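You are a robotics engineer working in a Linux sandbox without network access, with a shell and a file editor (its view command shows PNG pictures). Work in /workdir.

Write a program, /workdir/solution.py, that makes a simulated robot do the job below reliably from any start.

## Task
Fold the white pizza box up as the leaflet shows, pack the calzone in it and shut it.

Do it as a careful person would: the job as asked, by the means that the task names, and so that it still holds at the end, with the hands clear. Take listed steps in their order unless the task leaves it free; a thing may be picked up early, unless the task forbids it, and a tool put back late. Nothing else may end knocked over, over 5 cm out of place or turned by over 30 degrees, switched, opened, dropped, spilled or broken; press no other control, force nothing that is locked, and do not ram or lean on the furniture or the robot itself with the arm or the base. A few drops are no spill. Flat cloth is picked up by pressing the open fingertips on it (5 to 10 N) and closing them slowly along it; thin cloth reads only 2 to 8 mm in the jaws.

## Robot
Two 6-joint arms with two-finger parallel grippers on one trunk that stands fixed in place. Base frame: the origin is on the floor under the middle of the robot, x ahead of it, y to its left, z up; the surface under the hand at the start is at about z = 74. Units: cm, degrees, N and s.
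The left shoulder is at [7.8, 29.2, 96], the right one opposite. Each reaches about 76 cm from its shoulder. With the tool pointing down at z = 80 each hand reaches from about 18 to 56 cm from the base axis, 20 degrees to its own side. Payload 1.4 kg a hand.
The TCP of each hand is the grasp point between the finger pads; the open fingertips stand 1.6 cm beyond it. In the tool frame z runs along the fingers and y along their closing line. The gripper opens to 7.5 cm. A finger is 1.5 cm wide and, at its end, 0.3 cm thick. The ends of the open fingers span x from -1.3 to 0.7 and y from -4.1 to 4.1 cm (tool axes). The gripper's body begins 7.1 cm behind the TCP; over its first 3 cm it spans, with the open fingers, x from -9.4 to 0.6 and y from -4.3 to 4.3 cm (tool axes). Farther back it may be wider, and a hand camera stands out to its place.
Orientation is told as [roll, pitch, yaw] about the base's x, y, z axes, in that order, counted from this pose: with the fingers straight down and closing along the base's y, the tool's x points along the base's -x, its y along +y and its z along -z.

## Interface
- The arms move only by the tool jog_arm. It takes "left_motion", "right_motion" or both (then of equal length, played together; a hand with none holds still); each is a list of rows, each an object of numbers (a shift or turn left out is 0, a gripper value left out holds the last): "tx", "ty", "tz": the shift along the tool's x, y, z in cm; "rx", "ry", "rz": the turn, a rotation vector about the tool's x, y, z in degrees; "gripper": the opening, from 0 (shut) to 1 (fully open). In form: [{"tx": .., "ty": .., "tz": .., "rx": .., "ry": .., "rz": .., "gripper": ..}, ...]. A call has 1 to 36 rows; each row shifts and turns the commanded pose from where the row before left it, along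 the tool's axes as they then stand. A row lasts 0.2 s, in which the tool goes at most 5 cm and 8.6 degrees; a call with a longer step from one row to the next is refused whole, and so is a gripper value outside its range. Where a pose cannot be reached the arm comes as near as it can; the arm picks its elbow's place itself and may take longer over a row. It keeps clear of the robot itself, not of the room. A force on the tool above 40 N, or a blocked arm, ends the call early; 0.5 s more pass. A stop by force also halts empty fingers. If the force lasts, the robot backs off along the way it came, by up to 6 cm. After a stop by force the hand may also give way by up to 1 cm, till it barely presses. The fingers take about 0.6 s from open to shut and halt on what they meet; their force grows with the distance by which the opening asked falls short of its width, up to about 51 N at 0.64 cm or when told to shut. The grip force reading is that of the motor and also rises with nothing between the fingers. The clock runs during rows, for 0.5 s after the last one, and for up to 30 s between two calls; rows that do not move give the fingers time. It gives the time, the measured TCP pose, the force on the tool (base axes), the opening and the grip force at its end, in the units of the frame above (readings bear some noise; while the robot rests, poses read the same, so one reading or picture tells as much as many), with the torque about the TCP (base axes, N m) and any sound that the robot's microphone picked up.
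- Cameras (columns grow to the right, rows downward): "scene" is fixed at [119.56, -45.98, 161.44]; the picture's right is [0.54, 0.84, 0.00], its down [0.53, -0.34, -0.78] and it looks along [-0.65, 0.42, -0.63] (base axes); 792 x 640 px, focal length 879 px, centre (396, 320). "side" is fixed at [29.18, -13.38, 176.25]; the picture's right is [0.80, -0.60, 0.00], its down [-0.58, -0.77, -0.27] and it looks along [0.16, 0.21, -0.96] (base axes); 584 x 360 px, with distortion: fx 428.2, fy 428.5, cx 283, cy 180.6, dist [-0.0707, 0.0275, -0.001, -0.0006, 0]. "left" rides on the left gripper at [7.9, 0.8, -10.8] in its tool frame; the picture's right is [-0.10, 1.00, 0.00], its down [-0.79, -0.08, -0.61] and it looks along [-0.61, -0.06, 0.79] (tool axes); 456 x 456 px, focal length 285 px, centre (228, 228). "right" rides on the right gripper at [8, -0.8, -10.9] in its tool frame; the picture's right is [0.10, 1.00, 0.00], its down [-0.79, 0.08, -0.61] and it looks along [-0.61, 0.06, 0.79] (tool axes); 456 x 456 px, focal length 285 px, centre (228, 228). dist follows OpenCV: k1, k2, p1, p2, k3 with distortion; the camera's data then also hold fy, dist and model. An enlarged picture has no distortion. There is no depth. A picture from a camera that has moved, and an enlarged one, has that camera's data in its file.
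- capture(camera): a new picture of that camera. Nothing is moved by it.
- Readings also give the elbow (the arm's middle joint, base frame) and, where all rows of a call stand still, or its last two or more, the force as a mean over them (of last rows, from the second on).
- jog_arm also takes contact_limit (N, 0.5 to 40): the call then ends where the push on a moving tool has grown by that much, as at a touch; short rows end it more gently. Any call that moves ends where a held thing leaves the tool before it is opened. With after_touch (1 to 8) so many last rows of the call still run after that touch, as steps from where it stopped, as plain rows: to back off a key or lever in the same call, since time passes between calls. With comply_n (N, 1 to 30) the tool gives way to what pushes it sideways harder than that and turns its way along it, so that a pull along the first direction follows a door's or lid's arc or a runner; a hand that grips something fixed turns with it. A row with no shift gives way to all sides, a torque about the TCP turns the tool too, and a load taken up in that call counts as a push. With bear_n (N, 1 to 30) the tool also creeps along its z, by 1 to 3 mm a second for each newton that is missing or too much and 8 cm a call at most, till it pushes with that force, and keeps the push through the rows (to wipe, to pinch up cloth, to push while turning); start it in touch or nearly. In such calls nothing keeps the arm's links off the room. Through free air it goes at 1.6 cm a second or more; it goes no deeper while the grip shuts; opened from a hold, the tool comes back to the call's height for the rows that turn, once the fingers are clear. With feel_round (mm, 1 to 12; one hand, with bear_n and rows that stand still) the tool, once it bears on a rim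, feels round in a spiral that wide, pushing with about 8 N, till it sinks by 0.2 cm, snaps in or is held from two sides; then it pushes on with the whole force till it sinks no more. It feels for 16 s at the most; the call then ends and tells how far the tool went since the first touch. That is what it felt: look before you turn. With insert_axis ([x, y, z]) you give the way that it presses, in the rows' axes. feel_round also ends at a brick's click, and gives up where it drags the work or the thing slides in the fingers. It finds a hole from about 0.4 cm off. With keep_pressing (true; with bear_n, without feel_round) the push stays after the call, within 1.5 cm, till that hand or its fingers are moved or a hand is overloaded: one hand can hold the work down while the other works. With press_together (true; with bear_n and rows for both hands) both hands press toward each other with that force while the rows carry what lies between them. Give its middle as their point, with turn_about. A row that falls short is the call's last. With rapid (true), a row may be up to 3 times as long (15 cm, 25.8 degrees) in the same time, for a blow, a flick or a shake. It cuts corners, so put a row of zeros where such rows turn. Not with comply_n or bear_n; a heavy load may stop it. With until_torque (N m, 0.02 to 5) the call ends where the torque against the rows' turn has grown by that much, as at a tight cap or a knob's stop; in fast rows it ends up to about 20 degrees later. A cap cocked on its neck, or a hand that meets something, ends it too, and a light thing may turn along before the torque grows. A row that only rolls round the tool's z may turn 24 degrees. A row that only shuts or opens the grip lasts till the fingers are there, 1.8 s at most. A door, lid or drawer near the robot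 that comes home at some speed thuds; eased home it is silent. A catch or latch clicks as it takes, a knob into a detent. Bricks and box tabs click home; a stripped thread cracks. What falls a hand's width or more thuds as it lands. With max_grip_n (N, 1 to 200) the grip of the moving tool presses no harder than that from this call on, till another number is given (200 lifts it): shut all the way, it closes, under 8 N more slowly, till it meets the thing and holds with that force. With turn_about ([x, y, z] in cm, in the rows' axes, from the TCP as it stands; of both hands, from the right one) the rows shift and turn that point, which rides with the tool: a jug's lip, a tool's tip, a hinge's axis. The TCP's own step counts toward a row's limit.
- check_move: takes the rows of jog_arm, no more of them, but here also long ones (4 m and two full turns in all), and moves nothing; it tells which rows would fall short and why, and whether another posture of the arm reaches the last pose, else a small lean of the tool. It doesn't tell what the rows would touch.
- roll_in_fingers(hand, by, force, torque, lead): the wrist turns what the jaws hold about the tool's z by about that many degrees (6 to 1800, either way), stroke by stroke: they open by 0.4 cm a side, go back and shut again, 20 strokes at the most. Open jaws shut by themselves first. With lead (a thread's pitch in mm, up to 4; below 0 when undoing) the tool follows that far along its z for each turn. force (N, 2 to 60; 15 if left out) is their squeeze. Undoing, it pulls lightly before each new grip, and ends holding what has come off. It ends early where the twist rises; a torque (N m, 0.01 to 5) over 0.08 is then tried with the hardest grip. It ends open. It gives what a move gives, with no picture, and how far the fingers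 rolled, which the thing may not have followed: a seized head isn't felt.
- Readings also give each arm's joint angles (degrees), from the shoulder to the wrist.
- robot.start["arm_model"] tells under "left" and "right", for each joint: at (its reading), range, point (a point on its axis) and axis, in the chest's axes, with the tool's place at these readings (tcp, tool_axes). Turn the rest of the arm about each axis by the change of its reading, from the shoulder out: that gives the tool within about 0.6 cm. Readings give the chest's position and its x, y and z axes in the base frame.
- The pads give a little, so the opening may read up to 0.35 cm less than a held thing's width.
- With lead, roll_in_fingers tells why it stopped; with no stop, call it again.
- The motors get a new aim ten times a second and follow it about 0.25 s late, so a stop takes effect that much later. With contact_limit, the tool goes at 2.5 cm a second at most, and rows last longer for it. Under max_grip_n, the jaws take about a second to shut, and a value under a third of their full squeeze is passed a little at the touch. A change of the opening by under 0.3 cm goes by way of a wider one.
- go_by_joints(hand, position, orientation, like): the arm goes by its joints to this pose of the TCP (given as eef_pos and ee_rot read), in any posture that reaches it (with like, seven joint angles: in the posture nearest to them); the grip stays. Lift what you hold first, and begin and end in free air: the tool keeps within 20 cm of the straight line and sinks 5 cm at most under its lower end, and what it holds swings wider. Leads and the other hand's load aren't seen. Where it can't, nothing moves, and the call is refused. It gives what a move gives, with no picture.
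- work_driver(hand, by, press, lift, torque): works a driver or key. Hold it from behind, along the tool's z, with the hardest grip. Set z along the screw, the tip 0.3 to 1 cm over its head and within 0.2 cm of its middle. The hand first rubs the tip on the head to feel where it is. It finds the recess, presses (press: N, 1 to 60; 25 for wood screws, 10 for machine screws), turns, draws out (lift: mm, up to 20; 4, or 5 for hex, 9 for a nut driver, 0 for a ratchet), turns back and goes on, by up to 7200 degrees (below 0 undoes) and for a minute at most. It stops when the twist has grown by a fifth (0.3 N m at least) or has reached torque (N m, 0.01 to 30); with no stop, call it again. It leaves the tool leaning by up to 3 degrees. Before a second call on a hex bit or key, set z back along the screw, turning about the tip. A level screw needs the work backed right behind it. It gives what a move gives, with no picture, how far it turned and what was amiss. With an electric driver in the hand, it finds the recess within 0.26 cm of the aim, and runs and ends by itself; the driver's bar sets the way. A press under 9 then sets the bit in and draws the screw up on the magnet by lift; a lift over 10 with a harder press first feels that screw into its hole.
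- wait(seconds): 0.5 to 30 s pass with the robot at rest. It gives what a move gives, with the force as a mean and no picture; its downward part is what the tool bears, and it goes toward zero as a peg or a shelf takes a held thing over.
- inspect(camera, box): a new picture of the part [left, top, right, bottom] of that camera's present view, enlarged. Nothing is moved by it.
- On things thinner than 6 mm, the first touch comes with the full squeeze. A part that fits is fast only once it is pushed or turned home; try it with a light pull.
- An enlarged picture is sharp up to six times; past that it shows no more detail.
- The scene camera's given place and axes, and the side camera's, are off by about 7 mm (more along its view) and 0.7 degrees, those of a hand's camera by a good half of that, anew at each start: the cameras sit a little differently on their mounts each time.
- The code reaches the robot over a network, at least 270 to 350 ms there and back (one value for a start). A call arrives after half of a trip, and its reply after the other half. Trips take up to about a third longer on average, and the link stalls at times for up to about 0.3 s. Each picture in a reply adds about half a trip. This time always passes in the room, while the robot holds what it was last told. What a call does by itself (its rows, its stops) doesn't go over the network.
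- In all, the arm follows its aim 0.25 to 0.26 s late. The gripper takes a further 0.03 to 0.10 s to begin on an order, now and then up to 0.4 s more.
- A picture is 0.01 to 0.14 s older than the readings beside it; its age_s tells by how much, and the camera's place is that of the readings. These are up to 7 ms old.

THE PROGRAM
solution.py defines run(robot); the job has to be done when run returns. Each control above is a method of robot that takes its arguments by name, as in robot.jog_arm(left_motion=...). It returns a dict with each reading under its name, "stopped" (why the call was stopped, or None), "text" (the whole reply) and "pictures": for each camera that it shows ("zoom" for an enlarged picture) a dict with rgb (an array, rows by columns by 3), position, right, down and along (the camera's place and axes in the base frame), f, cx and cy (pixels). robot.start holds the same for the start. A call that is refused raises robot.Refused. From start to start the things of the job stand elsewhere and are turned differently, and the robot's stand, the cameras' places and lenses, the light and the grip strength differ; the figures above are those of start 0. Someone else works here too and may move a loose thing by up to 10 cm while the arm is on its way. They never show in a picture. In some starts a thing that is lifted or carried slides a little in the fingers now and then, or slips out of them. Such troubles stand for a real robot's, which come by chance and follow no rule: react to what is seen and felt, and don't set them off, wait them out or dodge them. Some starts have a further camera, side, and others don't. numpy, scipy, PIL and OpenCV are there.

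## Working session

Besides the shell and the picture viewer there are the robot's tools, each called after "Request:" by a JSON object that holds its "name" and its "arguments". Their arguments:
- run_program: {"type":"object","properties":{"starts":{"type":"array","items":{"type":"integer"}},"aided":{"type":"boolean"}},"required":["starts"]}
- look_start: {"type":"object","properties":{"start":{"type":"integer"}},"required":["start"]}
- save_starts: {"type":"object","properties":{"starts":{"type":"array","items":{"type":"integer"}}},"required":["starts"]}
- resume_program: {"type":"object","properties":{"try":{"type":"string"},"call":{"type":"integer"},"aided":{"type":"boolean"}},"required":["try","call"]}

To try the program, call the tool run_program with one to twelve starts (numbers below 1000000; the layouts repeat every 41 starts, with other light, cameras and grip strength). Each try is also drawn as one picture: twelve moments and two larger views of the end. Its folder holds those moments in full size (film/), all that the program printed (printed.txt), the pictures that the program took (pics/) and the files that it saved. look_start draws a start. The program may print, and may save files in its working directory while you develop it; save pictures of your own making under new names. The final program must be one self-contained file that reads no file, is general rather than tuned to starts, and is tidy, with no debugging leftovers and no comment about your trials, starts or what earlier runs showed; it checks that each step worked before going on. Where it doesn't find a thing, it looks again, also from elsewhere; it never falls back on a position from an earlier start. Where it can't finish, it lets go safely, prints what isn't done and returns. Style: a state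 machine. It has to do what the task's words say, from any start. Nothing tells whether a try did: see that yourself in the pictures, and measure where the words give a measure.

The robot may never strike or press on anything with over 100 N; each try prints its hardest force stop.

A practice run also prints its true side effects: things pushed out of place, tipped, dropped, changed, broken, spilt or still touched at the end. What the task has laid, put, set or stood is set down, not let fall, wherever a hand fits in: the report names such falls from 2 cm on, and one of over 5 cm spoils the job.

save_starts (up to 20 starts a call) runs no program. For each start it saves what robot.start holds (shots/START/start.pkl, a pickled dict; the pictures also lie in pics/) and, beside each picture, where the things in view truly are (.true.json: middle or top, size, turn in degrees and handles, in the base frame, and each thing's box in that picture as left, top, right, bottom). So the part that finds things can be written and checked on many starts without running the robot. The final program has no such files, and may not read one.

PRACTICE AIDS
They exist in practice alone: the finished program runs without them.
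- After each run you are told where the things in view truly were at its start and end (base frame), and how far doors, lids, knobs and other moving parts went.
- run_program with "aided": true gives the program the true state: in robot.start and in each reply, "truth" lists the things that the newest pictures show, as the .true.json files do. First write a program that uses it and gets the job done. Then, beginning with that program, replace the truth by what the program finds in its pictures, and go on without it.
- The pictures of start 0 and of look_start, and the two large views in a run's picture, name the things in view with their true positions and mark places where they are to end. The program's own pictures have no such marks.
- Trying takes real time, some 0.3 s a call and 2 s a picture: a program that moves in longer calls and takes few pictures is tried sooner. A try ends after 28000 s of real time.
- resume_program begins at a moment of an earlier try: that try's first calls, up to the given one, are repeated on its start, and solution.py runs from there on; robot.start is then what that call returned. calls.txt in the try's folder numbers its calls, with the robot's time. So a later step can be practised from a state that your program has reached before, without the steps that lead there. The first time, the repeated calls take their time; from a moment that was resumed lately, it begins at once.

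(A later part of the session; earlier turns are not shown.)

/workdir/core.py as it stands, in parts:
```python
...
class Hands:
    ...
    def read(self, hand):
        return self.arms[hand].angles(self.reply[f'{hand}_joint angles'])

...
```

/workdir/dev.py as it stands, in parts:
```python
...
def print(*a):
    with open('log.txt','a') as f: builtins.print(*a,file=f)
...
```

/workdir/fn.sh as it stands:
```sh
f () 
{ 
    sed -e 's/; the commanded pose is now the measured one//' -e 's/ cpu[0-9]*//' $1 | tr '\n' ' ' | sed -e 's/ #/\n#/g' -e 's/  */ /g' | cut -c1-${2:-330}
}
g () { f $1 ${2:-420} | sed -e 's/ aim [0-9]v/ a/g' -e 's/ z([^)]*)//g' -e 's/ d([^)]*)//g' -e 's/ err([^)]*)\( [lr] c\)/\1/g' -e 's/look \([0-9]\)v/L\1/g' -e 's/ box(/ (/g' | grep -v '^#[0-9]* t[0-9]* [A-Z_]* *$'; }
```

```bash
cd /workdir; cat src/d_hands.py; cat p3.py
```

```text
# ---------------------------------------------------------------- moving the hands

# The point between the fingertips, the tool's axes, the opening, the force to press with and the spot that presses.
Pose = namedtuple('Pose', 'tip axes gap force spot', defaults=[FINGERTIPS])
FULL_GRIP = 200
SLIPPED = 'left the tool'


def between(a, b, share):
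    axes = a.axes @ from_vector(to_vector(a.axes.T @ b.axes) * share)
    return Pose(a.tip + (b.tip - a.tip) * share, axes, b.gap, a.force + (b.force - a.force) * share, b.spot)


def tcp(tip, axes):
    return tip - TIP * axes[..., 2]


class Hands:
    """Takes the fingertips along paths in the room, allowing for the arms' errors and their give."""

    def __init__(self, robot):
        self.robot, self.reply, self.clicks = robot, robot.start, 0
        self.arms = {hand: Arm(robot.start, hand) for hand in HANDS}
        self.aim, self.goal = {}, {}
        for hand in HANDS:
            self.settle(hand, self.opening(hand))

    def note(self, reply):
        if 'left_joint angles' in reply:
            self.reply = reply
        self.clicks += sum(line.count('click') for line in reply['text'].splitlines() if line.startswith('heard'))
        return reply

    def read(self, hand):
        return self.arms[hand].angles(self.reply[f'{hand}_joint angles'])

    def joints(self, hand):
        return self.read(hand) + self.arms[hand].error(self.read(hand))

    def pose(self, hand):
        return self.arms[hand].pose(self.joints(hand))

    def opening(self, hand):
        return self.reply[f'{hand}_grip_width']

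    def shells(self, hand):
        return self.arms[hand].shells(self.joints(hand), self.opening(hand), self.goal[hand].force)

    def settle(self, hand, gap=None):
        """Take the place where a free hand has come to rest as the one that it is told to be at."""
        self.aim[hand] = self.arms[hand].pose(self.read(hand))
        self.goal[hand] = Pose(*self.pose(hand), self.goal[hand].gap if gap is None else gap, NO_FORCE)

    def wait(self, seconds):
        for part in np.diff(np.r_[np.arange(0, seconds, 30), seconds]):
            self.note(self.robot.wait(seconds=float(max(part, 0.5))))

    def play(self, paths, pace=3.0, **options):
        """Take one hand or both through lists of poses, at up to pace cm a row. Tells why they stopped short."""
        last = {hand: self.goal[hand] for hand in paths}
        steps = {hand: [] for hand in paths}
        for poses in zip(*paths.values()):
            count = max(self.rows_for(last[hand], pose, pace) for hand, pose in zip(paths, poses))
            for hand, pose in zip(paths, poses):
                steps[hand] += [between(last[hand], pose, k / count) for k in range(1, count + 1)]
                last[hand] = pose
        rows = self.rows(steps)
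        self.goal.update(last)
        for first in range(0, len(rows[next(iter(rows))]), 36):
            reply = self.note(self.robot.jog_arm(
                **{f'{hand}_motion': rows[hand][first:first + 36] for hand in rows}, **options))
            trouble = reply['stopped'] or ('out of reach' if 'out of reach' in reply['text'] else None)
            if trouble:
                for hand in paths:
                    self.settle(hand, self.opening(hand))
                return trouble
        return None

    def move(self, hand, path, pace=3.0, **options):
        trouble = self.play({hand: path}, pace, **options)
        if trouble and SLIPPED in trouble:
            trouble = self.play({hand: path[-1:]}, pace, **options)
        if trouble and SLIPPED not in trouble:
            raise Trouble(f'the {hand} hand was stopped: {trouble}')

    def track(self, paths, most=8.0, pace=1.5, free=NO_FORCE, jam=np.inf, **options):
        """Follow paths against a load, pushing the harder (by up to most N) the more the fingertips lag.

        Along the direction free the paths' own force is kept. Gives False, at once, where a hand is held back by more
        than jam cm.
        """
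        across = np.eye(3) - np.outer(free, free)
        extra, lags = dict.fromkeys(paths, NO_FORCE), {}
        for poses in zip(*paths.values()):
            for _ in range(3):
                trouble = self.play({hand: [pose._replace(force=pose.force + extra[hand])]
                                     for hand, pose in zip(paths, poses)}, pace, **options)
                if trouble and SLIPPED not in trouble:
                    raise Trouble(f'a hand was stopped: {trouble}')
                for hand, pose in zip(paths, poses):
                    lags[hand] = across @ (pose.tip - self.pose(hand)[0])
                    push = extra[hand] + 0.7 * np.linalg.solve(self.arms[hand].give(self.joints(hand)), lags[hand])
                    push = across @ push
                    extra[hand] = push * min(1, most / (np.linalg.norm(push) + 1e-9))
                if max(map(np.linalg.norm, lags.values())) < 0.55:
                    break
            if any(np.linalg.norm(lags[hand]) > jam and lags[hand] @ pose.force > 0 for hand, pose in zip(paths, poses)):
                return False
        return True

    @staticmethod
    def rows_for(a, b, pace):
        shift = max(np.linalg.norm(b.tip - a.tip), np.linalg.norm(tcp(b.tip, b.axes) - tcp(a.tip, a.axes)))
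        swing = np.linalg.norm(to_vector(a.axes.T @ b.axes))
        return int(max(shift / pace, swing / min(8, 3.5 * pace), np.linalg.norm(b.force - a.force) / 4)) + 1

    def command(self, hand, pose):
        arm = self.arms[hand]
        return Pose(*arm.pose(arm.told(arm.solve(pose.tip, pose.axes)[0], pose.force, pose.spot)), pose.gap, NO_FORCE)

    def rows(self, steps):
        rows = {hand: [] for hand in steps}
        aims = {hand: [self.command(hand, pose) for pose in poses] for hand, poses in steps.items()}
        for poses in zip(*aims.values()):
            begin = {hand: Pose(*self.aim[hand], 0, NO_FORCE) for hand in steps}
            count = max(self.rows_for(begin[hand], pose, 4.8) for hand, pose in zip(steps, poses))
            for hand, pose in zip(steps, poses):
                for k in range(1, count + 1):
                    (tip, axes), new = self.aim[hand], between(begin[hand], pose, k / count)
                    step = np.r_[axes.T @ (tcp(new.tip, new.axes) - tcp(tip, axes)), to_vector(axes.T @ new.axes),
                                 np.clip(pose.gap / JAWS, 0, 1)]
                    rows[hand].append(dict(zip(('tx', 'ty', 'tz', 'rx', 'ry', 'rz', 'gripper'), step.round(4).tolist())))
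                    self.aim[hand] = new.tip, new.axes
        return rows
import sys; sys.path.insert(0,'/workdir')
from dev import *
def variant(d,name,grip=14,pace=1.5,wait=5,press=18,last=8,pre=0,first=0):
    hands=d.hands
    hand,path,_=d.begin(partial(pinch,name=name))
    path=[p._replace(force=p.force*press/18) for p in path]
    if pre:
        hinge,out,_=d.box.crease(name); R=turn(np.cross(out,Z),-pre)
        path[1:4]=[p._replace(axes=R@p.axes,tip=p.tip+Z*JAWS/2*sin(pre)) for p in path[1:4]]
    d.come_down(hand,path)
    hands.move(hand,[path[2],path[3],path[3]],1.0)
    if first:
        hands.move(hand,[shut_jaws(p,6.2) for p in path[3:4]*3+path[4:5]],pace,max_grip_n=first); print('RES',f'{hands.opening(hand):.2f}')
        hands.move(hand,[shut_jaws(p) for p in path[4:5]*wait+path[5:last]],pace,max_grip_n=grip)
    else: hands.move(hand,[shut_jaws(p) for p in path[3:4]*wait+path[4:last]],pace,max_grip_n=grip)
    w=f"w{hands.opening(hand):.2f} g{hands.reply[hand+'_grasp_force']:.0f}"
    hands.move(hand,[path[last-1]._replace(force=path[7].force*0.3)]*5+path[8:],2.5,max_grip_n=FULL_GRIP)
    hands.settle(hand)
    d.look(d.box.folded({name:22}),[name])
    t=d.true(); print('RES',name,w,f"a{sum(t.angles[n] for n in (FRONT if name=='inner wall' else [name])):.0f}")
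def trial(robot,folder,call,names=('inner wall','left side','right side','lid flap','left lid wing','right lid wing')):
    todo=open('/workdir/todo.txt').read().strip().split('\n'); open('/workdir/todo.txt','w').write('\n'.join(todo[1:])); print('RES',todo[0])
    d,state=resumed(robot,folder,call)
    d.arrange=lambda rate:None
    try:
        for name in names:
            if d.choose(pinch(d.box,name))[0]<6:
                try: variant(d,name,**eval(f'dict({todo[0]})'))
                except Trouble as e: print('RES',e); d.recover()
    except Exception: print(traceback.format_exc())
```

```bash
cd /workdir; cat > vis.py <<'E'
import sys,glob,re,collections
for run in sys.argv[1:]:
  for f in sorted(glob.glob(f'runs/{run}_*/log.txt')):
    c=collections.Counter(re.findall(r'^#\d+ t\d+ cpu\d+ (\w+)',open(f).read(),re.M))
    print(f[5:17],' '.join(f"{''.join(w[:3] for w in k.lower().split('_'))}{v}" for k,v in c.items() if k not in('SURVEY','CALIBRATE','FINISH')))
E
python3 vis.py 095 104; sed -n '/def find_board/,/^def find_leaf\|^def find_edge/p' src/i_eyes.py src/h_see.py | head -80; grep -n "^def \|^class " src/h_see.py src/i_eyes.py
```

```text
095_start247 crefro4 raisid7 folear5 squsid3 raifro2 rolfro2 folfla4 folwin11 railid2 pac3 shulid2 prelid1
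095_start248 crefro3 raisid7 folear5 squsid3 raifro2 rolfro2 folfla3 folwin8 railid2 pac4 shulid2 prelid1
095_start253 crefro3 raisid8 rec1 folear5 squsid2 raifro2 rolfro2 folfla4 folwin8 railid2 pac2 shulid2 prelid3
095_start255 crefro3 raisid9 rec2 folear5 squsid2 raifro2 rolfro2 folfla4 folwin9 railid3 pac3 shulid2 prelid1
095_start256 crefro3 raisid10 folear6 rec5 squsid3 raifro5
095_start257 crefro3 raisid8 folear5 squsid2 raifro2 rolfro2 folfla3 folwin7 railid2 pac2 shulid2 prelid3
095_start259 crefro3 raisid7 folear5 squsid2 raifro2 rolfro2 folfla4 folwin7 railid2 pac2 shulid2 prelid3
095_start260 crefro3 raisid7 folear5 squsid2 raifro2 rolfro2 folfla3 folwin7 railid2 pac6 shulid2 prelid1
095_start262 crefro5 rec5 raisid10
095_start265 crefro3 raisid8 folear5 squsid2 raifro2 rolfro2 folfla4 folwin7 railid2 pac2 shulid2 prelid1
095_start267 crefro3 raisid6 folear5 squsid2 raifro2 rolfro2 folfla4 folwin8 railid2 pac2 shulid2 prelid1
095_start272 crefro3 raisid7 folear5 squsid2 raifro2 rolfro2 folfla4 folwin8 railid2 pac2 shulid2 prelid1
104_start255 crefro4 raisid11 rec2 folear5 squsid4 raifro2 rolfro2 folfla4 folwin8 railid2 pac2 shulid2 prelid1 retboa1
104_start262 crefro7 rec1
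104_start287 crefro4 rec5 raisid7 folear9 squsid3 raifro2 rolfro2 folfla5 folwin8 railid2 pac2 shulid2 prelid1 retboa1
104_start290 crefro7 raisid8 movboa2 folear5 rec1 squsid3 raifro2 rolfro2 folfla4 folwin6 railid2 pac2 shulid2 prelid1 retboa2
104_start291 crefro3 raisid10 rec6 folear5 squsid3 raifro2 rolfro2 folfla3 folwin10 railid2 pac3 shulid2 prelid1 retboa1
104_start295 crefro4 raisid8 rec2 folear7 squsid7 raifro2 rolfro2 folfla6 folwin10 railid2 pac2 shulid2 prelid1 retboa1
104_start297 crefro3 raisid7 folear8 rec2 movboa2 squsid3 raifro2 rolfro2 folfla6 folwin8 railid2 pac2 shulid2 prelid3 retboa4
104_start302 crefro5 rec2 raisid10 folear5 squsid3 raifro2 rolfro2 folfla4 folwin7 railid2 pac2 shulid2 prelid1 retboa1
104_start304 crefro3 raisid8 rec6 folear8 movboa2 squsid2 raifro2 rolfro3 folfla3 folwin7 railid2 pac2 shulid2 prelid1 retboa1
104_start305 crefro4 raisid7 folear5 squsid2 raifro2 rolfro2 folfla4 folwin8 railid2 pac2 shulid2 prelid3 retboa2
104_start307 crefro3 raisid7 folear6 movboa2 squsid2 raifro2 rolfro2 folfla6 folwin10 rec5 railid2 pac2 shulid2 prelid1 retboa5
104_start315 crefro4 raisid7 rec2 folear6 squsid3 raifro2 rolfro2 folfla4 folwin7 railid2 pac2 shulid2 prelid1 retboa1
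def find_board(views, near=(58, -5), span=30):
    place, score = hunt(views, [view.channel(DARK, 1.5) for view in views], BOARD_SHAPE, np.r_[near[:2], 0], (span, span, 90))
    return place if score > 0.2 else None


def find_calzone(views, near, span):
    place, score = hunt(views, [view.channel(ORANGE, 1.0) for view in views], CALZONE_SHAPE, np.r_[near[:2], 0], (span, span, 90))
    return place if score > 0.25 else None


def fit_calzone(views, place, height):
    """The place at which the calzone, lying this far above the table, best fits the views, and how well."""
    images, fits = [view.channel(ORANGE, 1.0) for view in views], []
    for found in (place, place + [0, 0, 180]):
        for _ in range(2):
            found, score = hunt(views, images, silhouettes(CALZONE_SOLID + Z * height, found, views), found, (0.9, 0.9, 7), 0.12, 0.35)
        fits.append((found, score))
    return max(fits, key=lambda fit: fit[1])


def find_edge(views, box, facing):
src/h_see.py:17:def dot(a, b):
src/h_see.py:21:def rim_of(corners, spacing):
src/h_see.py:33:def fences():
src/h_see.py:46:def within(points):
src/h_see.py:51:def blank_edges():
src/h_see.py:65:def frames_of(box):
src/h_see.py:69:def edges_of(box, eye, names=NAMES):
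src/h_see.py:95:class View:
src/h_see.py:193:def hunt(views, images, shape, middle, spans, finest=0.5, closest=0.6):
src/h_see.py:215:def contrast(views, images, shape, places, apart):
src/h_see.py:227:def silhouettes(solid, place, views):
src/h_see.py:238:def shape_of(box, names=NAMES):
src/i_eyes.py:19:def spins(axes, points):
src/i_eyes.py:24:def freedoms(axes, point):
src/i_eyes.py:29:def numbers_of(box):
src/i_eyes.py:33:def box_from(numbers):
src/i_eyes.py:37:def firm_of(loose):
src/i_eyes.py:42:class Eyes:
src/i_eyes.py:278:def find_leaflet(views):
src/i_eyes.py:283:def find_board(views, near=(58, -5), span=30):
src/i_eyes.py:288:def find_calzone(views, near, span):
src/i_eyes.py:293:def fit_calzone(views, place, height):
src/i_eyes.py:303:def find_edge(views, box, facing):
```

```bash
cd /workdir; . ./fn.sh; g runs/104_start287/log.txt 260 | grep -v "^#.*\(SURVEY\|CALIB\)" | sed -e "s/!! [0-9]* \['head pan, tilt: [^]]*\]'\]//g" | head -42; grep -n "ear has jammed" -B3 runs/104_start*/log.txt | grep aim | cut -c1-140
```

```text
#42 t117 CREASE_FRONT goal (29.2 9.2 57.9) 0s slide a l c0.3 !! 50 ['stopped in row 2 (left hand): the force on the tool passed its limit at 40 N (the readings are from after the stop)'] Trouble while creasing the inner w
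#50 t138 RECOVER L4 (34.0 15.1 70.4) 
#56 t144 CREASE_FRONT goal (28.0 7.1 46.4) 0s slide a l c0.6 L4 (28.4 8.3 52.1) a r c0.9 L4 (28.8 8.0 51.9) wt=3 iw=7
#86 t207 CREASE_FRONT a r c0.6 L4 (28.9 8.0 51.8) iw=18
#97 t230 RAISE_SIDES goal (34.9 14.0 51.8) 0s slide a l c0.0 L4 (34.1 13.3 57.3) a l c0.4 L4 (34.0 13.3 57.2) ls=14
#126 t285 RAISE_SIDES a l c0.4 L4 (34.2 14.0 58.0) ls=29
#137 t309 RAISE_SIDES a l c0.3 a r c0.5 L4 (34.4 14.1 58.0) ls=94 lfe=-37 lbe=-39
#174 t379 RAISE_SIDES a l c0.0 L4 (34.4 14.2 58.0) rs=14
#186 t406 RAISE_SIDES a l c0.0 L4 (34.0 13.8 57.2) rs=26
#197 t428 RAISE_SIDES a r c0.4 a l c0.7 L4 (34.0 13.8 57.2) rs=94 rfe=-39 rbe=-39
#230 t501 FOLD_EARS a r c0.7 a l c2.2 Trouble while folding the ears in: an ear has jammed
#260 t546 RECOVER L6 (33.5 11.2 54.4) ls=86 rs=93 rfe=-39 rbe=9
#268 t551 FOLD_EARS a l c1.0 a r c2.6 Trouble while folding the ears in: an ear has jammed
#296 t601 RECOVER L4 (33.4 11.3 54.6) ls=84 lfe=36 lbe=-38
#302 t606 FOLD_EARS a r c0.7 a l c3.1 Trouble while folding the ears in: an ear has jammed
#330 t652 RECOVER L5 (32.2 10.2 52.3) rs=91 rfe=41 rbe=8
#338 t664 FOLD_EARS goal (38.2 -9.8 -11.7) 3s carry a r c1.2 L4 (38.0 -7.7 -6.7) carry a l c0.1 L4 (38.1 -9.5 -11.0) a r c1.9 aim
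#384 t752 RECOVER L4 (37.8 -9.8 -10.4) ls=93 lfe=35 lbe=7 rs=80
#390 t758 FOLD_EARS a l c0.6 a r c0.8 L4 (37.7 -9.8 -10.4) ls=80 lfe=94
#422 t818 FOLD_EARS a l c0.7 a r c0.6 L4 (37.8 -9.7 -10.3) rs=81 rfe=92
#457 t881 FOLD_EARS a r c0.3 a l c1.0 L4 (37.8 -9.8 -10.3) ls=79 lbe=95
#490 t943 FOLD_EARS a r c0.4 a l c2.6 L4 (37.9 -9.7 -10.6) rs=84 rbe=93
#526 t1007 SQUARE_SIDES a r c0.0 L4 (38.8 -9.6 -11.1) ls=92
#536 t1026 SQUARE_SIDES a r c0.0 L4 (38.4 -9.5 -10.7) rs=92
#545 t1040 RAISE_FRONT a l c0.4 a r c0.3 L4 (38.6 -9.3 -9.6) fw=51 wt=6
#573 t1094 ROLL_FRONT a l c0.5 a r c0.2 !! 590 ['stopped in row 2 (right hand): the held thing left the tool'] !! 591 ['stopped in row 2 (right hand): the held thing left the tool'] !
#606 t1152 FOLD_FLAP a l c0.0 L5 (38.8 -8.2 -9.9) lf=20
#619 t1181 FOLD_FLAP a r c1.0 a l c0.8 L4 (38.8 -8.3 -9.9) lf=60
#648 t1220 FOLD_WINGS goal (32.8 -2.3 -9.9) 0s carry a r c0.0 L4 (32.5 -2.6 -9.6) a l c1.1 L4 err(0.1 0.1 -0.9) (32.3 -2.5 -9.4) lf=55 llw=18
#669 t1270 FOLD_WINGS a l c1.2 L4 (32.7 -2.4 -10.2) lf=47 llw=26
#680 t1293 FOLD_WINGS goal (36.7 -8.4 -18.2) 3s carry a r c0.0 L4 (36.3 -8.1 -17.1) a r c1.2 a l c1.5 L4 (36.2 -8.0 -18.6) llw=94
#721 t1384 FOLD_WINGS goal (36.2 -4.0 17.4) 0s carry a l c0.0 L4 (36.0 -4.3 15.2) a l c0.2 L4 (36.2 -4.2 14.7) rlw=0
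#743 t1438 FOLD_WINGS a l c0.7 L4 Erbe+4 (36.2 -4.1 14.5) rlw=24
#754 t1461 FOLD_WINGS a Erbe+4 r c0.7 a Erbe+4 l c0.7 L4 (36.2 -4.1 14.6) rlw=97
#784 t1530 FOLD_FLAP a r c0.6 a l c0.3 L4 (36.2 -4.1 14.6) lf=61
#810 t1565 RAISE_LID a r c0.0 a l c0.0 L4 (36.3 -4.1 14.5) bw=14 rlw=93
#827 t1604 PACK board True [ 58. -8.15 -78.75] [58.7, -9.1, 76.7] calzone (58.7 -9.3 75.2 -82.0) ([58.7, -9.1, 76.7], -80.0) calzone (58.5 -9.0 75.2 279.8) ([58.7, -9.1, 76.7], -80.0) calzone (58.5 -9.0 75.2 -81.6) ([58.7, -9.1, 76.7], -80.0) L4 (36.2 
#851 t1640 PACK board True [ 57.55 -9.5 -82.5 ] [36.9, -3.9, 75.8] calzone (36.5 -4.0 74.3 15.5) ([36.9, -3.9, 75.8], 17.0)
#855 t1640 SHUT_LID a r c0.8 a l c0.8 L4 Elf-12 Ellw-4 Elbe-17 Erlw-5 Erbe-13 BAD (36.2 -3.9 12.5) bw=88 l=94 lf=85 rbe=90
#903 t1721 FINISH L4 Elf-12 Ellw-4 Elbe-17 Erlw-9 Erbe-13 BAD (36.2 -3.9 12.4) bw=88 The box is folded, the calzone is in it and the lid is shut. END t1731 calls 909 pics 283 
runs/104_start287/log.txt-55-   aim 1v r c0.7 z(0.3 0.2 -0.9) d(0.1 0.1 0.1)
runs/104_start287/log.txt-56-   aim 1v l c2.2 z(-0.1 -0.4 -0.9) d(-0.1 -0.1 -0.0)
runs/104_start287/log.txt-61-   aim 1v l c1.0 z(-0.3 -0.2 -0.9) d(-0.2 -0.1 -0.0)
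runs/104_start287/log.txt-62-   aim 1v r c2.6 z(0.2 0.4 -0.9) d(0.0 0.2 0.0)
runs/104_start287/log.txt-67-   aim 1v err(-0.0 0.3 0.2) r c0.7 z(0.2 -0.3 -0.9) d(-0.1 0.3 0.0)
runs/104_start287/log.txt-68-   aim 1v l c3.1 z(0.5 0.2 -0.9) d(-0.1 -0.2 -0.0)
runs/104_start287/log.txt-80-   aim 1v r c1.9 z(-0.1 0.3 -0.9) d(0.0 -0.0 -0.0)
runs/104_start287/log.txt-81-   aim 1v Ers+9 l c3.5 z(-0.1 -0.3 -1.0) d(-0.1 -0.2 0.0)
runs/104_start295/log.txt-60-   aim 1v r c1.3 z(0.3 0.0 -0.9) d(-0.1 0.1 -0.0)
runs/104_start295/log.txt-61-   aim 4v l c2.4 z(0.3 -0.4 -0.9) d(0.0 0.1 0.0)
runs/104_start297/log.txt-56-   aim 1v r c4.6 z(0.6 0.2 -0.8) d(-0.2 0.0 -0.1)
runs/104_start297/log.txt-57-   aim 4v l c2.8 z(0.4 -0.1 -0.9) d(-0.1 -0.0 -0.0)
runs/104_start297/log.txt-71-   aim 13v r c3.2 z(0.3 0.1 -0.9) d(0.0 0.1 0.1)
runs/104_start297/log.txt-72-   aim 1v l c1.8 z(0.1 -0.1 -1.0) d(0.2 -0.1 -0.0)
runs/104_start304/log.txt-55-   aim 1v Elbe-6 r c1.1 z(0.3 0.2 -0.9) d(-0.1 0.1 -0.0)
runs/104_start304/log.txt-56-   aim 1v Elbe-6 l c2.6 z(0.5 -0.1 -0.9) d(-0.2 0.1 0.0)
runs/104_start304/log.txt-61-   aim 1v err(0.3 -0.0 -0.5) r c0.8 z(0.3 -0.0 -0.9) d(0.1 0.0 -0.0)
runs/104_start304/log.txt-62-   aim 1v l c2.4 z(0.0 -0.1 -1.0) d(-0.1 0.0 -0.0)
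runs/104_start315/log.txt-66-   aim 1v r c1.0 z(0.3 -0.2 -0.9) d(-0.1 0.0 0.0)
runs/104_start315/log.txt-67-   aim 1v l c2.2 z(0.0 -0.1 -1.0) d(-0.1 -0.0 -0.0)
```

```bash
cd /workdir; awk '$1>=236 && $1<=330 && $2=="fold_ears"' runs/104_start287/trace.txt | cut -c1-130 | head -75; sed -n 56,80p src/g_folds.py
```

```text
237 fold_ears l goal(6.0 5.5 3.8) lag(-0.2 0.3 -0.4) rot(1 0 0) f(0 0 0) w0.00 
238 fold_ears l goal(9.3 5.5 3.8) lag(0.8 -0.2 0.1) rot(-0 -1 1) f(1 0 0) w0.00 
239 fold_ears l goal(9.3 5.5 3.8) lag(0.8 -0.2 0.1) rot(-0 -1 0) f(3 -0 -0) w0.00 
240 fold_ears l goal(9.3 5.5 3.8) lag(0.7 -0.2 0.1) rot(-0 -1 1) f(4 -0 -1) w0.00 
241 fold_ears l goal(14.4 10.0 9.5) lag(0.4 -0.2 0.2) rot(-0 1 0) f(0 0 0) w0.00 
242 fold_ears l goal(14.4 10.0 3.5) lag(0.2 -0.2 0.0) rot(-0 1 0) f(0 0 0) w0.00 
243 fold_ears l goal(12.7 11.4 1.4) lag(1.1 -1.1 0.4) rot(-3 -3 -0) f(-2 1 0) w0.00 
244 fold_ears l goal(11.6 12.5 1.3) lag(1.0 -0.6 0.2) rot(-2 -3 -0) f(-2 1 0) w0.00 
245 fold_ears l goal(11.6 12.5 1.3) lag(0.7 -0.4 0.0) rot(-1 -2 -0) f(-0 1 3) w0.00 
246 fold_ears l goal(11.6 12.5 1.3) lag(0.2 -0.1 -0.1) rot(-0 -1 -0) f(0 1 3) w0.00 
247 fold_ears l goal(10.7 13.3 1.3) lag(-0.4 0.4 -0.1) rot(1 -0 -0) f(1 -0 3) w0.00 
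248 fold_ears l goal(10.7 13.3 1.3) lag(-0.3 0.3 -0.1) rot(0 -0 -0) f(0 0 3) w0.00 
249 fold_ears l goal(9.4 13.7 1.6) lag(-0.4 0.4 0.0) rot(1 0 -0) f(0 -0 2) w0.00 
250 fold_ears l goal(9.4 13.7 1.6) lag(-0.3 0.3 0.0) rot(0 -0 0) f(-0 0 3) w0.00 
251 fold_ears l goal(7.8 13.6 1.9) lag(-0.2 0.2 0.0) rot(0 -0 -0) f(-0 -0 3) w0.00 
252 fold_ears l goal(6.2 12.9 2.2) lag(-0.8 -0.0 0.1) rot(-1 0 -1) f(0 -0 3) w0.00 
253 fold_ears l goal(6.2 12.9 2.2) lag(-0.8 -0.1 0.1) rot(-1 1 -1) f(-1 -1 3) w0.00 
254 fold_ears l goal(6.2 12.9 2.2) lag(-0.7 -0.1 0.1) rot(-1 1 -1) f(-2 -2 2) w0.00 
255 fold_ears l goal(5.0 11.6 2.5) lag(-1.6 -1.0 0.3) rot(-3 3 -1) f(-3 -3 2) w0.00 
256 fold_ears l goal(5.0 11.6 2.5) lag(-1.5 -1.0 0.3) rot(-3 3 -1) f(-4 -4 -0) w0.00 
257 fold_ears l goal(5.0 11.6 2.5) lag(-1.6 -1.0 0.4) rot(-3 3 -1) f(-3 -4 -1) w0.00 
258 fold_ears l goal(4.4 9.8 2.6) lag(-1.6 -1.7 0.5) rot(-5 3 -3) f(-3 -4 -2) w0.00 
259 fold_ears l goal(4.4 9.8 2.6) lag(-1.7 -1.6 0.5) rot(-4 3 -2) f(-2 -4 -2) w0.00 
260 fold_ears l goal(4.4 9.8 2.6) lag(-1.7 -1.6 0.5) rot(-4 3 -3) f(-2 -4 -2) w0.00 
272 fold_ears l goal(4.5 5.0 3.5) lag(-0.2 0.2 -0.3) rot(0 0 0) f(0 0 0) w0.00 
273 fold_ears l goal(4.5 5.0 0.5) lag(0.0 -0.4 0.2) rot(-1 0 -0) f(0 0 -16) w0.00 
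276 fold_ears r goal(-6.1 -5.5 3.9) lag(-0.4 -0.1 -0.2) rot(-0 1 -0) f(0 0 0) w0.00 
277 fold_ears r goal(-9.2 -5.5 3.9) lag(-0.9 -0.2 0.7) rot(0 1 -0) f(-1 0 0) w0.00 
278 fold_ears r goal(-9.2 -5.5 3.9) lag(-0.5 -0.2 0.5) rot(-0 1 -0) f(-3 -1 2) w0.00 
279 fold_ears r goal(-9.2 -5.5 3.9) lag(-0.5 -0.2 0.6) rot(-0 1 -0) f(-3 -1 2) w0.00 
280 fold_ears r goal(-14.9 -9.8 9.5) lag(-0.3 -0.1 0.5) rot(-1 -0 -0) f(0 0 0) w0.00 
281 fold_ears r goal(-14.9 -9.8 3.5) lag(-0.1 -0.2 0.2) rot(-1 -0 -0) f(0 0 0) w0.00 
282 fold_ears r goal(-13.1 -11.1 1.4) lag(-1.1 0.9 -0.8) rot(2 3 0) f(2 -1 0) w0.00 
283 fold_ears r goal(-12.2 -12.4 1.3) lag(-1.1 0.6 -0.8) rot(2 3 -0) f(2 -1 0) w0.00 
284 fold_ears r goal(-12.2 -12.4 1.3) lag(-0.8 0.5 -0.6) rot(1 2 -0) f(1 -0 0) w0.00 
285 fold_ears r goal(-12.2 -12.4 1.3) lag(-0.1 0.2 -0.2) rot(0 1 -0) f(0 0 0) w0.00 
286 fold_ears r goal(-10.8 -13.3 1.5) lag(0.3 -0.5 0.1) rot(-0 -0 -1) f(0 1 -1) w0.00 
287 fold_ears r goal(-10.8 -13.3 1.5) lag(0.1 -0.3 0.1) rot(-0 -0 -1) f(1 1 -1) w0.00 
288 fold_ears r goal(-9.2 -13.7 1.7) lag(0.3 -0.3 0.2) rot(-0 -0 -0) f(0 1 -1) w0.00 
289 fold_ears r goal(-7.6 -13.5 2.0) lag(0.5 -0.4 0.2) rot(-1 -0 -0) f(0 1 -1) w0.00 
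290 fold_ears r goal(-7.6 -13.5 2.0) lag(0.2 -0.2 0.1) rot(-0 -0 -0) f(1 1 -1) w0.00 
291 fold_ears r goal(-5.9 -12.3 2.3) lag(1.4 0.6 0.4) rot(1 -2 0) f(0 1 -1) w0.00 
292 fold_ears r goal(-5.9 -12.3 2.3) lag(1.0 0.4 0.2) rot(1 -1 0) f(2 2 -1) w0.00 
293 fold_ears r goal(-5.9 -12.3 2.3) lag(0.8 0.3 0.1) rot(1 -1 0) f(4 3 -2) w0.00 
294 fold_ears r goal(-4.8 -10.4 2.5) lag(1.2 1.6 0.1) rot(2 -2 2) f(3 3 -2) w0.00 
295 fold_ears r goal(-4.8 -10.4 2.5) lag(1.2 1.6 0.0) rot(2 -2 2) f(3 4 -2) w0.00 
296 fold_ears r goal(-4.8 -10.4 2.5) lag(1.2 1.6 0.0) rot(2 -2 2) f(3 4 -2) w0.00 
306 fold_ears r goal(-4.5 -0.0 3.4) lag(0.0 -0.1 -0.1) rot(0 0 -0) f(0 0 0) w0.00 
307 fold_ears r goal(-4.5 -0.0 0.4) lag(0.3 -0.2 0.1) rot(-0 -0 0) f(0 0 -16) w0.00 
310 fold_ears l goal(6.0 -5.5 3.8) lag(-0.1 0.2 -0.1) rot(-0 0 -0) f(0 0 0) w0.00 
311 fold_ears l goal(9.3 -5.5 3.8) lag(0.5 -0.2 0.3) rot(-0 0 1) f(1 0 0) w0.00 
312 fold_ears l goal(9.3 -5.5 3.8) lag(0.4 -0.2 0.3) rot(-0 0 1) f(2 -0 0) w0.00 
313 fold_ears l goal(9.3 -5.5 3.8) lag(0.4 -0.1 0.1) rot(-0 0 1) f(3 -0 1) w0.00 
314 fold_ears l goal(14.9 -9.6 9.1) lag(0.1 -0.3 0.3) rot(0 1 -0) f(0 0 0) w0.00 
315 fold_ears l goal(14.9 -9.6 3.1) lag(-0.1 -0.0 0.1) rot(0 1 -0) f(0 0 0) w0.00 
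316 fold_ears l goal(13.2 -11.0 0.9) lag(0.8 0.6 -0.2) rot(1 -1 1) f(-2 -1 0) w0.00 
317 fold_ears l goal(12.0 -12.4 0.9) lag(0.9 0.1 -0.2) rot(1 -2 1) f(-2 -1 0) w0.00 
318 fold_ears l goal(12.0 -12.4 0.9) lag(0.7 0.2 -0.0) rot(0 -1 1) f(-1 -1 0) w0.00 
319 fold_ears l goal(12.0 -12.4 0.9) lag(0.3 0.0 0.0) rot(0 -1 0) f(0 -0 0) w0.00 
320 fold_ears l goal(10.6 -13.2 1.0) lag(-0.0 -0.5 0.1) rot(-1 -0 0) f(0 1 0) w0.00 
321 fold_ears l goal(9.3 -13.7 1.2) lag(-0.1 -0.6 0.3) rot(-1 0 0) f(0 1 0) w0.00 
322 fold_ears l goal(9.3 -13.7 1.2) lag(-0.1 -0.5 0.2) rot(-1 0 -0) f(0 0 1) w0.00 
323 fold_ears l goal(9.3 -13.7 1.2) lag(0.0 -0.3 0.2) rot(-1 0 -0) f(0 -0 1) w0.00 
324 fold_ears l goal(7.7 -13.6 1.5) lag(-0.4 0.0 0.2) rot(-0 0 0) f(0 0 1) w0.00 
325 fold_ears l goal(6.2 -12.7 1.8) lag(-1.5 0.5 0.3) rot(1 2 -1) f(0 1 1) w0.00 
326 fold_ears l goal(6.2 -12.7 1.8) lag(-1.4 0.6 0.2) rot(1 2 -1) f(-1 1 2) w0.00 
327 fold_ears l goal(6.2 -12.7 1.8) lag(-1.1 0.6 0.1) rot(1 1 -0) f(-3 2 3) w0.00 
328 fold_ears l goal(5.0 -11.2 2.1) lag(-1.3 2.0 -0.3) rot(4 2 -1) f(-3 3 3) w0.00 
329 fold_ears l goal(5.0 -11.2 2.1) lag(-1.3 1.9 -0.3) rot(4 2 -1) f(-3 4 3) w0.00 
330 fold_ears l goal(5.0 -11.2 2.1) lag(-1.3 1.9 -0.3) rot(4 2 -1) f(-3 4 2) w0.00 
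def ear_ways(box, name, top=158, push=2.0):
    """A fingertip leans the side wall out, so that the ear will not dig in, and takes the ear round low down."""
    side = PANELS[name].parent
    hinge, out, fold = box.folded({side: min(box.angles[side], 79)}).crease(name)
    up = np.cross(out, fold) * np.sign(np.cross(out, fold)[2])
    angles = np.r_[[min(box.angles[name], 60)] * 3, np.linspace(min(box.angles[name], 60), top, 11), top, top]
    backs = np.r_[2.2, 2.2, 1.6, [0] * 11, 1.5, 2.5]
    normals, rays = ray(out, fold, angles + 90), ray(out, fold, angles)
    contact = hinge + rays * 4.4 + up * 1.5
    contact[:, 2] = TABLE + np.maximum(contact[:, 2] - TABLE - 0.3, 1.2) + np.r_[HOVER, 2.5, [0] * 12, 0.5, HOVER - 1]
    base = attitudes((0, 15, 30, 45), 8, 12)[:, None]
    wanted = np.interp(angles, (60, 100, 130), (-18, -12, 0))
    tilt = np.zeros((len(base), len(angles)))
    spindles = np.cross(-up, normals)
    for _ in range(4):
        axes = Rotation.from_rotvec(np.radians(tilt)[..., None].reshape(-1, 1) * np.tile(spindles, (len(base), 1)))
        axes = axes.as_matrix().reshape(tilt.shape + (3, 3)) @ base
        tilt = np.maximum(tilt + wanted - overhang(axes, normals), 0)
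    behind = CARD / 2 + backs + bulge(axes, normals) + 3.8 * np.tan(np.radians(np.maximum(-overhang(axes, normals), 0)))
    tips = contact - normals * behind[..., None] + Z * bulge(axes, -Z)[..., None]
    forces = normals * push * (backs == 0)[:, None]
    cost = (lean_of(axes).max(1) / 40) ** 2 + (tilt.max(1) / 40) ** 2
    cost += (np.minimum(overhang(axes, normals), 0) ** 2).mean(1) / 12 ** 2
    foot, outward, _ = box.crease(side)
    spread = foot + out * 5.5 + np.r_[Z * np.array([[HOVER], [3.7]]) - outward * 2.6, [ray(outward, Z, 68) * 4, Z * HOVER - outward]]
```

```bash
cd /workdir; sed -n 95,250p src/h_see.py; sed -n 262,290p src/i_eyes.py
```

```text
class View:
    """A picture, and where its camera stood."""

    def __init__(self, camera, picture, read=None):
        self.camera, self.read, self.rgb = camera, read, picture['rgb']
        self.f, self.centre = picture['f'], np.array([picture['cx'], picture['cy']]) - 0.5
        self.given = np.array(picture['position'], float), np.array([picture[k] for k in ('right', 'down', 'along')]).T
        self.position, self.axes = self.given
        self.hidden = np.zeros(self.rgb.shape[:2], np.uint8)
        self.slack, self.matches, self.pivot, self.twists = np.zeros(6), None, None, None

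    def project(self, points):
        local = (points - self.position) @ self.axes
        return local[..., :2] / np.maximum(local[..., 2:], 0.01) * self.f + self.centre

    def hide(self, points):
        """Leave out the part of the picture that these points span."""
        points = points[(points - self.position) @ self.axes[:, 2] > 1.5]
        if len(points) > 2:
            cv2.fillConvexPoly(self.hidden, cv2.convexHull(np.int32(self.project(points).clip(-9999, 9999))), 1)

    def hide_balls(self, middles, radii):
        sights = unit(middles - self.position)
        rings = RING @ inverse(tool(sights, self.axes[:, 1]))
        self.hide((middles[:, None] + rings * radii[:, None, None] * 1.1).reshape(-1, 3))

    def hide_blocks(self, blocks):
        for block in blocks:
            corners = block.middle + (CORNERS * (block.half + 0.5)) @ block.axes.T
            self.hide(np.linspace(corners[:, None], corners, 12).reshape(-1, 3))

    def without(self, outlines, blocks=()):
        """The same view, with more of it left out."""
        view = copy(self)
        view.hidden = self.hidden.copy()
        view.hide_blocks(blocks)
        for outline in outlines:
            view.hide(outline)
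        return view

    def channel(self, weights=None, blur=0.7):
        """The blue in the picture, or a mix of its colours' logarithms; nan where it is hidden."""
        rgb = np.float32(self.rgb)
        image = cv2.GaussianBlur(rgb[..., 2] if weights is None else np.log(rgb + 6) @ np.float32(weights), (0, 0), blur)
        image[self.hidden > 0] = np.nan
        return image

    @cached_property
    def blue(self):
        return self.channel()

    @staticmethod
    def sample(image, pixels):
        flat = np.float32(pixels).reshape(-1, 2).clip(-9, 9999)
        maps = np.resize(flat, (len(flat) // 1024 + 1, 1024, 2))
        values = cv2.remap(image, maps, None, cv2.INTER_LINEAR, borderMode=cv2.BORDER_CONSTANT, borderValue=np.nan)
        return values.ravel()[:len(flat)].reshape(pixels.shape[:-1])

    def drops(self, edges, reach):
        """By what share the picture darkens across edges, pixel by pixel up to reach cm off them, and how far off."""
        pixel = np.linalg.norm(edges.points - self.position, axis=-1) / self.f
        here = self.project(edges.points)
        way = self.project(edges.points + edges.across * pixel[:, None]) - here
        stretch = np.linalg.norm(way, axis=-1) + 1e-9
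        count = int(np.clip(reach / np.median(np.r_[pixel / stretch, 1]), 1, 60)) + 1
        steps = np.arange(-count - 1.5, count + 2)
        blue = self.sample(self.blue, here[:, None] + (way / stretch[:, None])[:, None] * steps[:, None])
        drops = (blue[:, :-3] - blue[:, 3:]) / (np.maximum(blue[:, :-3], blue[:, 1:-2]) + 8)
        return drops, (pixel / stretch)[:, None] * (steps[:-3] + 1.5), blue[:, :-3] - blue[:, 3:]

    def support(self, edges, reach):
        """For each edge point, from 0 to 1, how clearly the picture has it; nan where it can't be seen."""
        drops, offsets, _ = self.drops(edges, reach)
        clear = np.clip((np.nan_to_num(drops) - 0.08) / 0.17, 0, 1) * np.exp(-0.5 * (offsets / (reach + np.abs(offsets).max(1, keepdims=True) * 0.2)) ** 2)
        return np.where(np.isnan(drops[:, drops.shape[1] // 2]), np.nan, clear.max(1, initial=0))

    def match(self, box, reach, names=NAMES):
        """Find the box's edges near where they should be, each as a plane through the camera."""
        edges = edges_of(box, self.position, names)
        drops, offsets, steps = self.drops(edges, reach)
        seen = ~np.isnan(drops[:, drops.shape[1] // 2])
        drops, steps = np.nan_to_num(drops), np.nan_to_num(steps)
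        peaks = (steps[:, 1:-1] >= steps[:, :-2]) & (steps[:, 1:-1] >= steps[:, 2:])
        merit = np.minimum(drops[:, 1:-1], 0.35) * peaks * np.exp(-0.5 * (offsets[:, 1:-1] / reach) ** 2)
        rows, best = np.arange(len(drops)), merit.argmax(1) + 1
        before, at, after = (steps[rows, best + k] for k in (-1, 0, 1))
        offset = offsets[rows, best] + (offsets[:, 1] - offsets[:, 0]) * np.clip(
            0.5 * (before - after) / np.minimum(before - 2 * at + after, -1e-6), -0.5, 0.5)
        found = seen & (merit.max(1) > 0.07) & (drops[rows, best] > 0.14) & (before > 0) & (after > 0)
        planes = unit(np.cross(edges.along, edges.points + edges.across * offset[:, None] - self.position))
        axes, shifts = frames_of(box)
        flat = apply(inverse(axes[edges.panels]), edges.points - shifts[edges.panels])
        self.matches = edges.panels[found], flat[found], planes[found] @ self.axes, edges.weights[found]


WHITE, DARK, ORANGE = (-1, 0, 1), (-0.8, 0, 0), (0.8, 0, -0.6)


def hunt(views, images, shape, middle, spans, finest=0.5, closest=0.6):
    """The place (x, y, yaw) near middle at which the images are highest inside a shape and lowest round it.

    The shape is the same for all views, or holds one outline for each.
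    """
    radius = np.linalg.norm(shape.points[..., :2], axis=-1).max()
    step = np.array([3.6, 3.6, min(np.degrees(3.6 / radius) * 1.5, 15)])
    step /= 4 if max(spans[:2]) < 2 else 1
    counts = np.ceil(np.divide(spans, step)).astype(int)
    places = middle + np.stack(np.meshgrid(*(np.arange(-n, n + 1) for n in counts)), -1).reshape(-1, 3) * step
    around = np.array(list(itertools.product(*((-1, 0, 1) if span else (0,) for span in spans))))
    while True:
        apart = max(step[0] * 0.8, closest)
        scores = np.concatenate([contrast(views, images, shape, places[k:k + 1000], apart)
                                 for k in range(0, len(places), 1000)])
        order = np.argsort(-scores)
        if step[0] <= finest:
            return places[order[0]], scores[order[0]]
        step /= 2
        places = np.unique((places[order[:int(20 * step[0]) + 2], None] + around * step).reshape(-1, 3).round(3), axis=0)


def contrast(views, images, shape, places, apart):
    """From 0 to 1, how well a shape at each of these places stands out in the images that show it."""
    outlines = shape.points[..., None, None, :, :] + shape.outs[..., None, None, :, :] * np.array([-apart, apart])[:, None, None]
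    outlines = np.float32(outlines @ inverse(turn(Z, places[:, 2]))[:, None] + (places * [1, 1, 0] + Z * TABLE)[:, None, None])
    total, count = 0, 0
    for view, image, points in zip(views, images, np.broadcast_to(outlines, (len(views), *outlines.shape[-4:]))):
        inner, outer = np.moveaxis(view.sample(image, view.project(points)), 1, 0)
        total = total + np.nan_to_num(np.clip((inner - outer) / 0.35, -1, 1))
        count = count + np.isfinite(inner - outer)
    return (total / (count + 0.3)).mean(-1)


def silhouettes(solid, place, views):
    """The outlines that a convex solid, given by points on it, has at a place in each of these views."""
    axes, points, outs = turn(Z, place[2]), [], []
    for view in views:
        sight = unit(np.r_[place[:2], TABLE + 2] - view.position) @ axes
        ring = level(np.arange(0, 360, 12)) @ tool(sight, X).T
        outs.append(unit(ring * [0.6, 1, 1] - sight * ((ring * [0.6, 1, 1]) @ sight)[:, None]))
        points.append(solid[(outs[-1] @ solid.T).argmax(1)])
    return Shape(np.array(points), np.array(outs))


def shape_of(box, names=NAMES):
    """The edges of some panels as they show from far above."""
    box = Box((0, 0), 0, box.angles)
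    edges = edges_of(box, Z * 500, names)
    return Shape(edges.points[::4] - Z * TABLE, edges.across[::4])


BOARD_SHAPE = rim_of(np.array([(10, -6, 0), (10, 6, 0), (-10, 6, 0), (-10, -6, 0)]) + Z * BOARD, 1.5)
LEAFLET_SHAPE = rim_of([(-21, -9.65, 0), (21, -9.65, 0), (21, 3.85, 26.5), (-21, 3.85, 26.5)], 3)
CALZONE_SHAPE = rim_of(level(np.arange(0, 360, 20)) * [6.2, 2.75, 0] + Z * 2.4, 0.9)
# The calzone is a half moon: a dome with a blunt side and a round one.
CALZONE_SOLID = np.array([(6.2 * cos(a) * cos(b), ((4.0 * sin(a) if a < 180 else -1.5 * abs(sin(a)) ** 0.7) - 1.4) * cos(b),
                           1.1 + sin(b) * (1.9 if b > 0 else 1.1)) for a in range(0, 360, 6) for b in range(-45, 91, 15)])
            self.relax(views)
            box = self.align(views, views, box)
            due, shown = self.agreement(views, box)
            if shown.sum() > 0.65 * due.sum() + 40:
                return box
        return None

    def relax(self, views):
        """Put the views' cameras where the errors that have been learnt say."""
        for hand, arm in self.arms.items():
            arm.adopt(self.errors[hand][6:])
        for view in views:
            view.slack = np.zeros(6)
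            self.place(view)


def find_leaflet(views):
    place, score = hunt(views, [view.channel(WHITE, 1.5) for view in views], LEAFLET_SHAPE, np.array([55, 20, -90]), (36, 60, 90))
    return place if score > 0.15 else None


def find_board(views, near=(58, -5), span=30):
    place, score = hunt(views, [view.channel(DARK, 1.5) for view in views], BOARD_SHAPE, np.r_[near[:2], 0], (span, span, 90))
    return place if score > 0.2 else None


def find_calzone(views, near, span):
    place, score = hunt(views, [view.channel(ORANGE, 1.0) for view in views], CALZONE_SHAPE, np.r_[near[:2], 0], (span, span, 90))
    return place if score > 0.25 else None
```

```bash
cd /workdir; grep -l "views.pkl" *.py; cat $(grep -l "views.pkl" *.py | head -1) | head -30; sed -n 42,100p src/i_eyes.py; ls runs/104_start307/pics | tail -5; grep -n "def drag_ways" -A22 src/g_folds.py; sed -n 80,86p src/g_folds.py
```

```text
replay.py
t1.py
t10.py
t14.py
t15.py
t2.py
t40.py
t41.py
t46.py
t47.py
t6.py
t7.py
t9.py
whatif.py
"""Re-run the perception on the views that a run saved."""
from off import *
import json, glob, sys
from PIL import Image
def records(file):
    with open(file,'rb') as f:
        while True:
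            try: yield pickle.load(f)
            except EOFError: return
def files(folder): return sorted((f[:-4] for f in glob.glob(folder+'/pics/*.png') if '/000_' not in f),key=lambda f:int(f.split('/')[-1].split('_')[0]))
def load(folder,r,offset=0):
    st=pickle.load(open(folder+'/start.pkl','rb')); e=eyes_at(st); e.errors={k:v.copy() for k,v in r['errors'].items()}; e.relax([]); views=[]; fs=files(folder)
    for t in r['taken']:
        e.hands.reply=t['reply']; f=fs[t['pic']-1+offset]
        assert f.endswith(t['camera'] if t['camera'] in HANDS else 'zoom')
        views.append(e.view_of(t['camera'],{**json.load(open(f+'.json')),'rgb':np.array(Image.open(f+'.png').convert('RGB'))},t['blocks']))
    return e,views
def offset_of(folder):
    rs=[t for r in records(folder+'/views.pkl') for t in r['taken']]; fs=files(folder)
    return max(range(0,len(fs)-rs[-1]['pic']+1),key=lambda o:sum(fs[t['pic']-1+o].endswith(t['camera'] if t['camera'] in HANDS else 'zoom') for t in rs))
def short(k): return ''.join(w[0] for w in k.split())
def errs(box,r):
    d=numbers_of(box)-r['true']; d[:3]-=r['gauge']; d[2]=wrap(d[2]); e=dict(zip(NAMES[1:],d[3:])); e['inner wall']+=e.pop('wall top')
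    return d[:3],e
def line(box,r):
    d,e=errs(box,r); return (f'{d}' if np.abs(d[:2]).max()>.5 or abs(d[2])>1.5 else '')+''.join(f' {short(k)}{v:+.0f}' for k,v in e.items() if abs(v)>4.5)
class Eyes:
    """The cameras, and what has been learnt about their errors and those of the arms that carry them."""

    def __init__(self, hands):
        self.hands, self.arms, start = hands, hands.arms, hands.robot.start
        self.fixed = {name: View(name, picture) for name, picture in start['pictures'].items() if name not in HANDS}
        self.errors = {**{name: np.zeros(6) for name in self.fixed}, **{hand: np.zeros(18) for hand in HANDS}}
        self.mounts = {}
        for hand, arm in self.arms.items():
            position, axes = View(hand, start['pictures'][hand]).given
            tip, tool_axes = arm.pose(arm.angles(start[f'{hand}_joint angles']))
            self.mounts[hand] = (position - tip) @ tool_axes, tool_axes.T @ axes

    def mounted(self, hand, tip, axes):
        """The place and the axes of a hand's camera."""
        (offset, mount), errors = self.mounts[hand], self.errors[hand]
        return tip + apply(axes, offset + errors[3:6]), axes @ from_vector(errors[:3]) @ mount

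    def place(self, view):
        errors = self.errors[view.camera]
        if view.camera in HANDS:
            arm = self.arms[view.camera]
            points, lines, tip, axes = arm.chain(view.read + arm.error(view.read))
            position, turned = self.mounted(view.camera, tip, axes)
            stand, joints = freedoms(np.eye(3), arm.pivot), spins(lines, points)
            view.twists = np.r_[freedoms(axes, position), stand, joints[:3], joints[3:] + WRIST_COUPLING @ stand]
            view.pivot = points[4]
        else:
            position, turned = view.given[0] + errors[3:], from_vector(errors[:3]) @ view.given[1]
            view.twists = freedoms(np.eye(3), position)
            view.pivot = position + turned[:, 2] * (TABLE - position[2]) / turned[2, 2]
        spin = from_vector(view.slack[:3])
        view.position, view.axes = view.pivot + spin @ (position - view.pivot) + view.slack[3:], spin @ turned

    def take(self, camera, blocks=(), points=None):
        """A new picture; of a fixed camera, the part round these points."""
        robot, hands = self.hands.robot, self.hands
        if camera in HANDS:
            picture = hands.note(robot.capture(camera=camera))['pictures'][camera]
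        else:
            whole = self.fixed[camera]
            size = np.array(whole.rgb.shape[1::-1])
            pixels = np.array([(0, 0), size]) if points is None else whole.project(points).clip(0, size)
            half = size * np.clip((np.ptp(pixels, axis=0) / size).max() / 2 + 0.02, 0.1, 0.5)
            middle = np.clip((pixels.min(0) + pixels.max(0)) / 2, half, size - half)
            part = np.r_[middle - half, middle + half].round().astype(int).tolist()
            picture = hands.note(robot.inspect(camera=camera, box=part))['pictures']['zoom']
        return self.view_of(camera, picture, blocks)

    def view_of(self, camera, picture, blocks):
        """A picture that has just been taken, without the parts that the robot and these blocks cover."""
        view = View(camera, picture, self.hands.read(camera) if camera in HANDS else None)
        self.place(view)
        for hand, arm in self.arms.items():
            q, gap = self.hands.joints(hand), self.hands.opening(hand)
            if hand == camera:
                tip, axes = arm.pose(q)
                view.hidden[int(len(view.hidden) * PALM_ROW):] = 1
                for side in (1, -1):
968_right.png
969_zoom.json
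969_zoom.png
970_zoom.json
970_zoom.png
306:def drag_ways(way):
307-    """Open fingertips press on the serving board, beside the calzone, and take it through these places."""
308-    x, y, heading, tilt = np.array(list(itertools.product(
309-        np.arange(-8, 8.1, 0.8), np.arange(-4.2, 4.3, 0.7), range(0, 360, 15), range(-40, 41, 10)))).T
310-    spots = np.c_[x, y, 0 * x]
311-    ends = spots + level(heading) * np.array([2.9, -2.9])[:, None, None]
312-    spare = np.minimum(((10, 6) - np.abs(ends[..., :2])).min(-1), 2.8 * (np.hypot(ends[..., 0] / 6.2, ends[..., 1] / 2.8) - 1)).min(0)
313-    spots, heading, tilt, spare = (part[spare > 1.5] for part in (spots, heading, tilt, spare))
314-    stops = np.r_[way[[0] * 3], way, way[[-1] * 2]]
315-    turns = turn(Z, stops[:, 2])
316-    axes = turns @ tool(leaning(level(heading + 90), tilt), level(heading))[:, None]
317-    heights = TABLE + BOARD + np.r_[HOVER, 3, [0] * (len(way) + 2), HOVER] + 0.75 * np.abs(sin(tilt))[:, None]
318-    tips = stops * [1, 1, 0] + apply(turns, spots[:, None]) + Z * heights[..., None]
319-    forces = -Z * 12 * np.r_[0, 0, 0, [1] * len(way), 0, 0][:, None]
320-    ways = Ways(tips, axes, np.full(len(stops), 5.5), forces, (tilt / 35) ** 2 + np.maximum(2.3 - spare, 0))
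321-    return clear_of(ways, [[calzone_block(Lie(np.r_[way[0, :2], TABLE + BOARD], way[0, 2]))]] * 3, 0)
322-
323-
324-def pick_ways(calzone):
325-    """The jaws come down on both long sides of the calzone, and lift it."""
326-    choices = np.array(list(itertools.product((0, -1.5, 1.5), (0, -12, 12, -24, 24), range(-60, 61, 10), range(-24, 25, 6), (0, 180))))
327-    place, skew, tilt, lean, flip = choices.T
328-    axes = turn(Z, calzone.yaw + skew) @ turn(X, lean) @ turn(Y, tilt) @ turn(Z, flip) @ DOWN
    spread = foot + out * 5.5 + np.r_[Z * np.array([[HOVER], [3.7]]) - outward * 2.6, [ray(outward, Z, 68) * 4, Z * HOVER - outward]]
    spread = spread - outward * (bulge(axes[:, -1:], outward)[..., None] + CARD / 2) * np.array([0, 0, 1, 1])[:, None]
    return Ways(np.concatenate([spread, tips], 1), np.concatenate([axes[:, [-1] * 4], axes], 1), np.zeros(len(angles) + 4),
                np.r_[outward * np.array([0, 0, 1.5, 0])[:, None], forces], cost)


def inner_edge(box, wall, top, inner):
```

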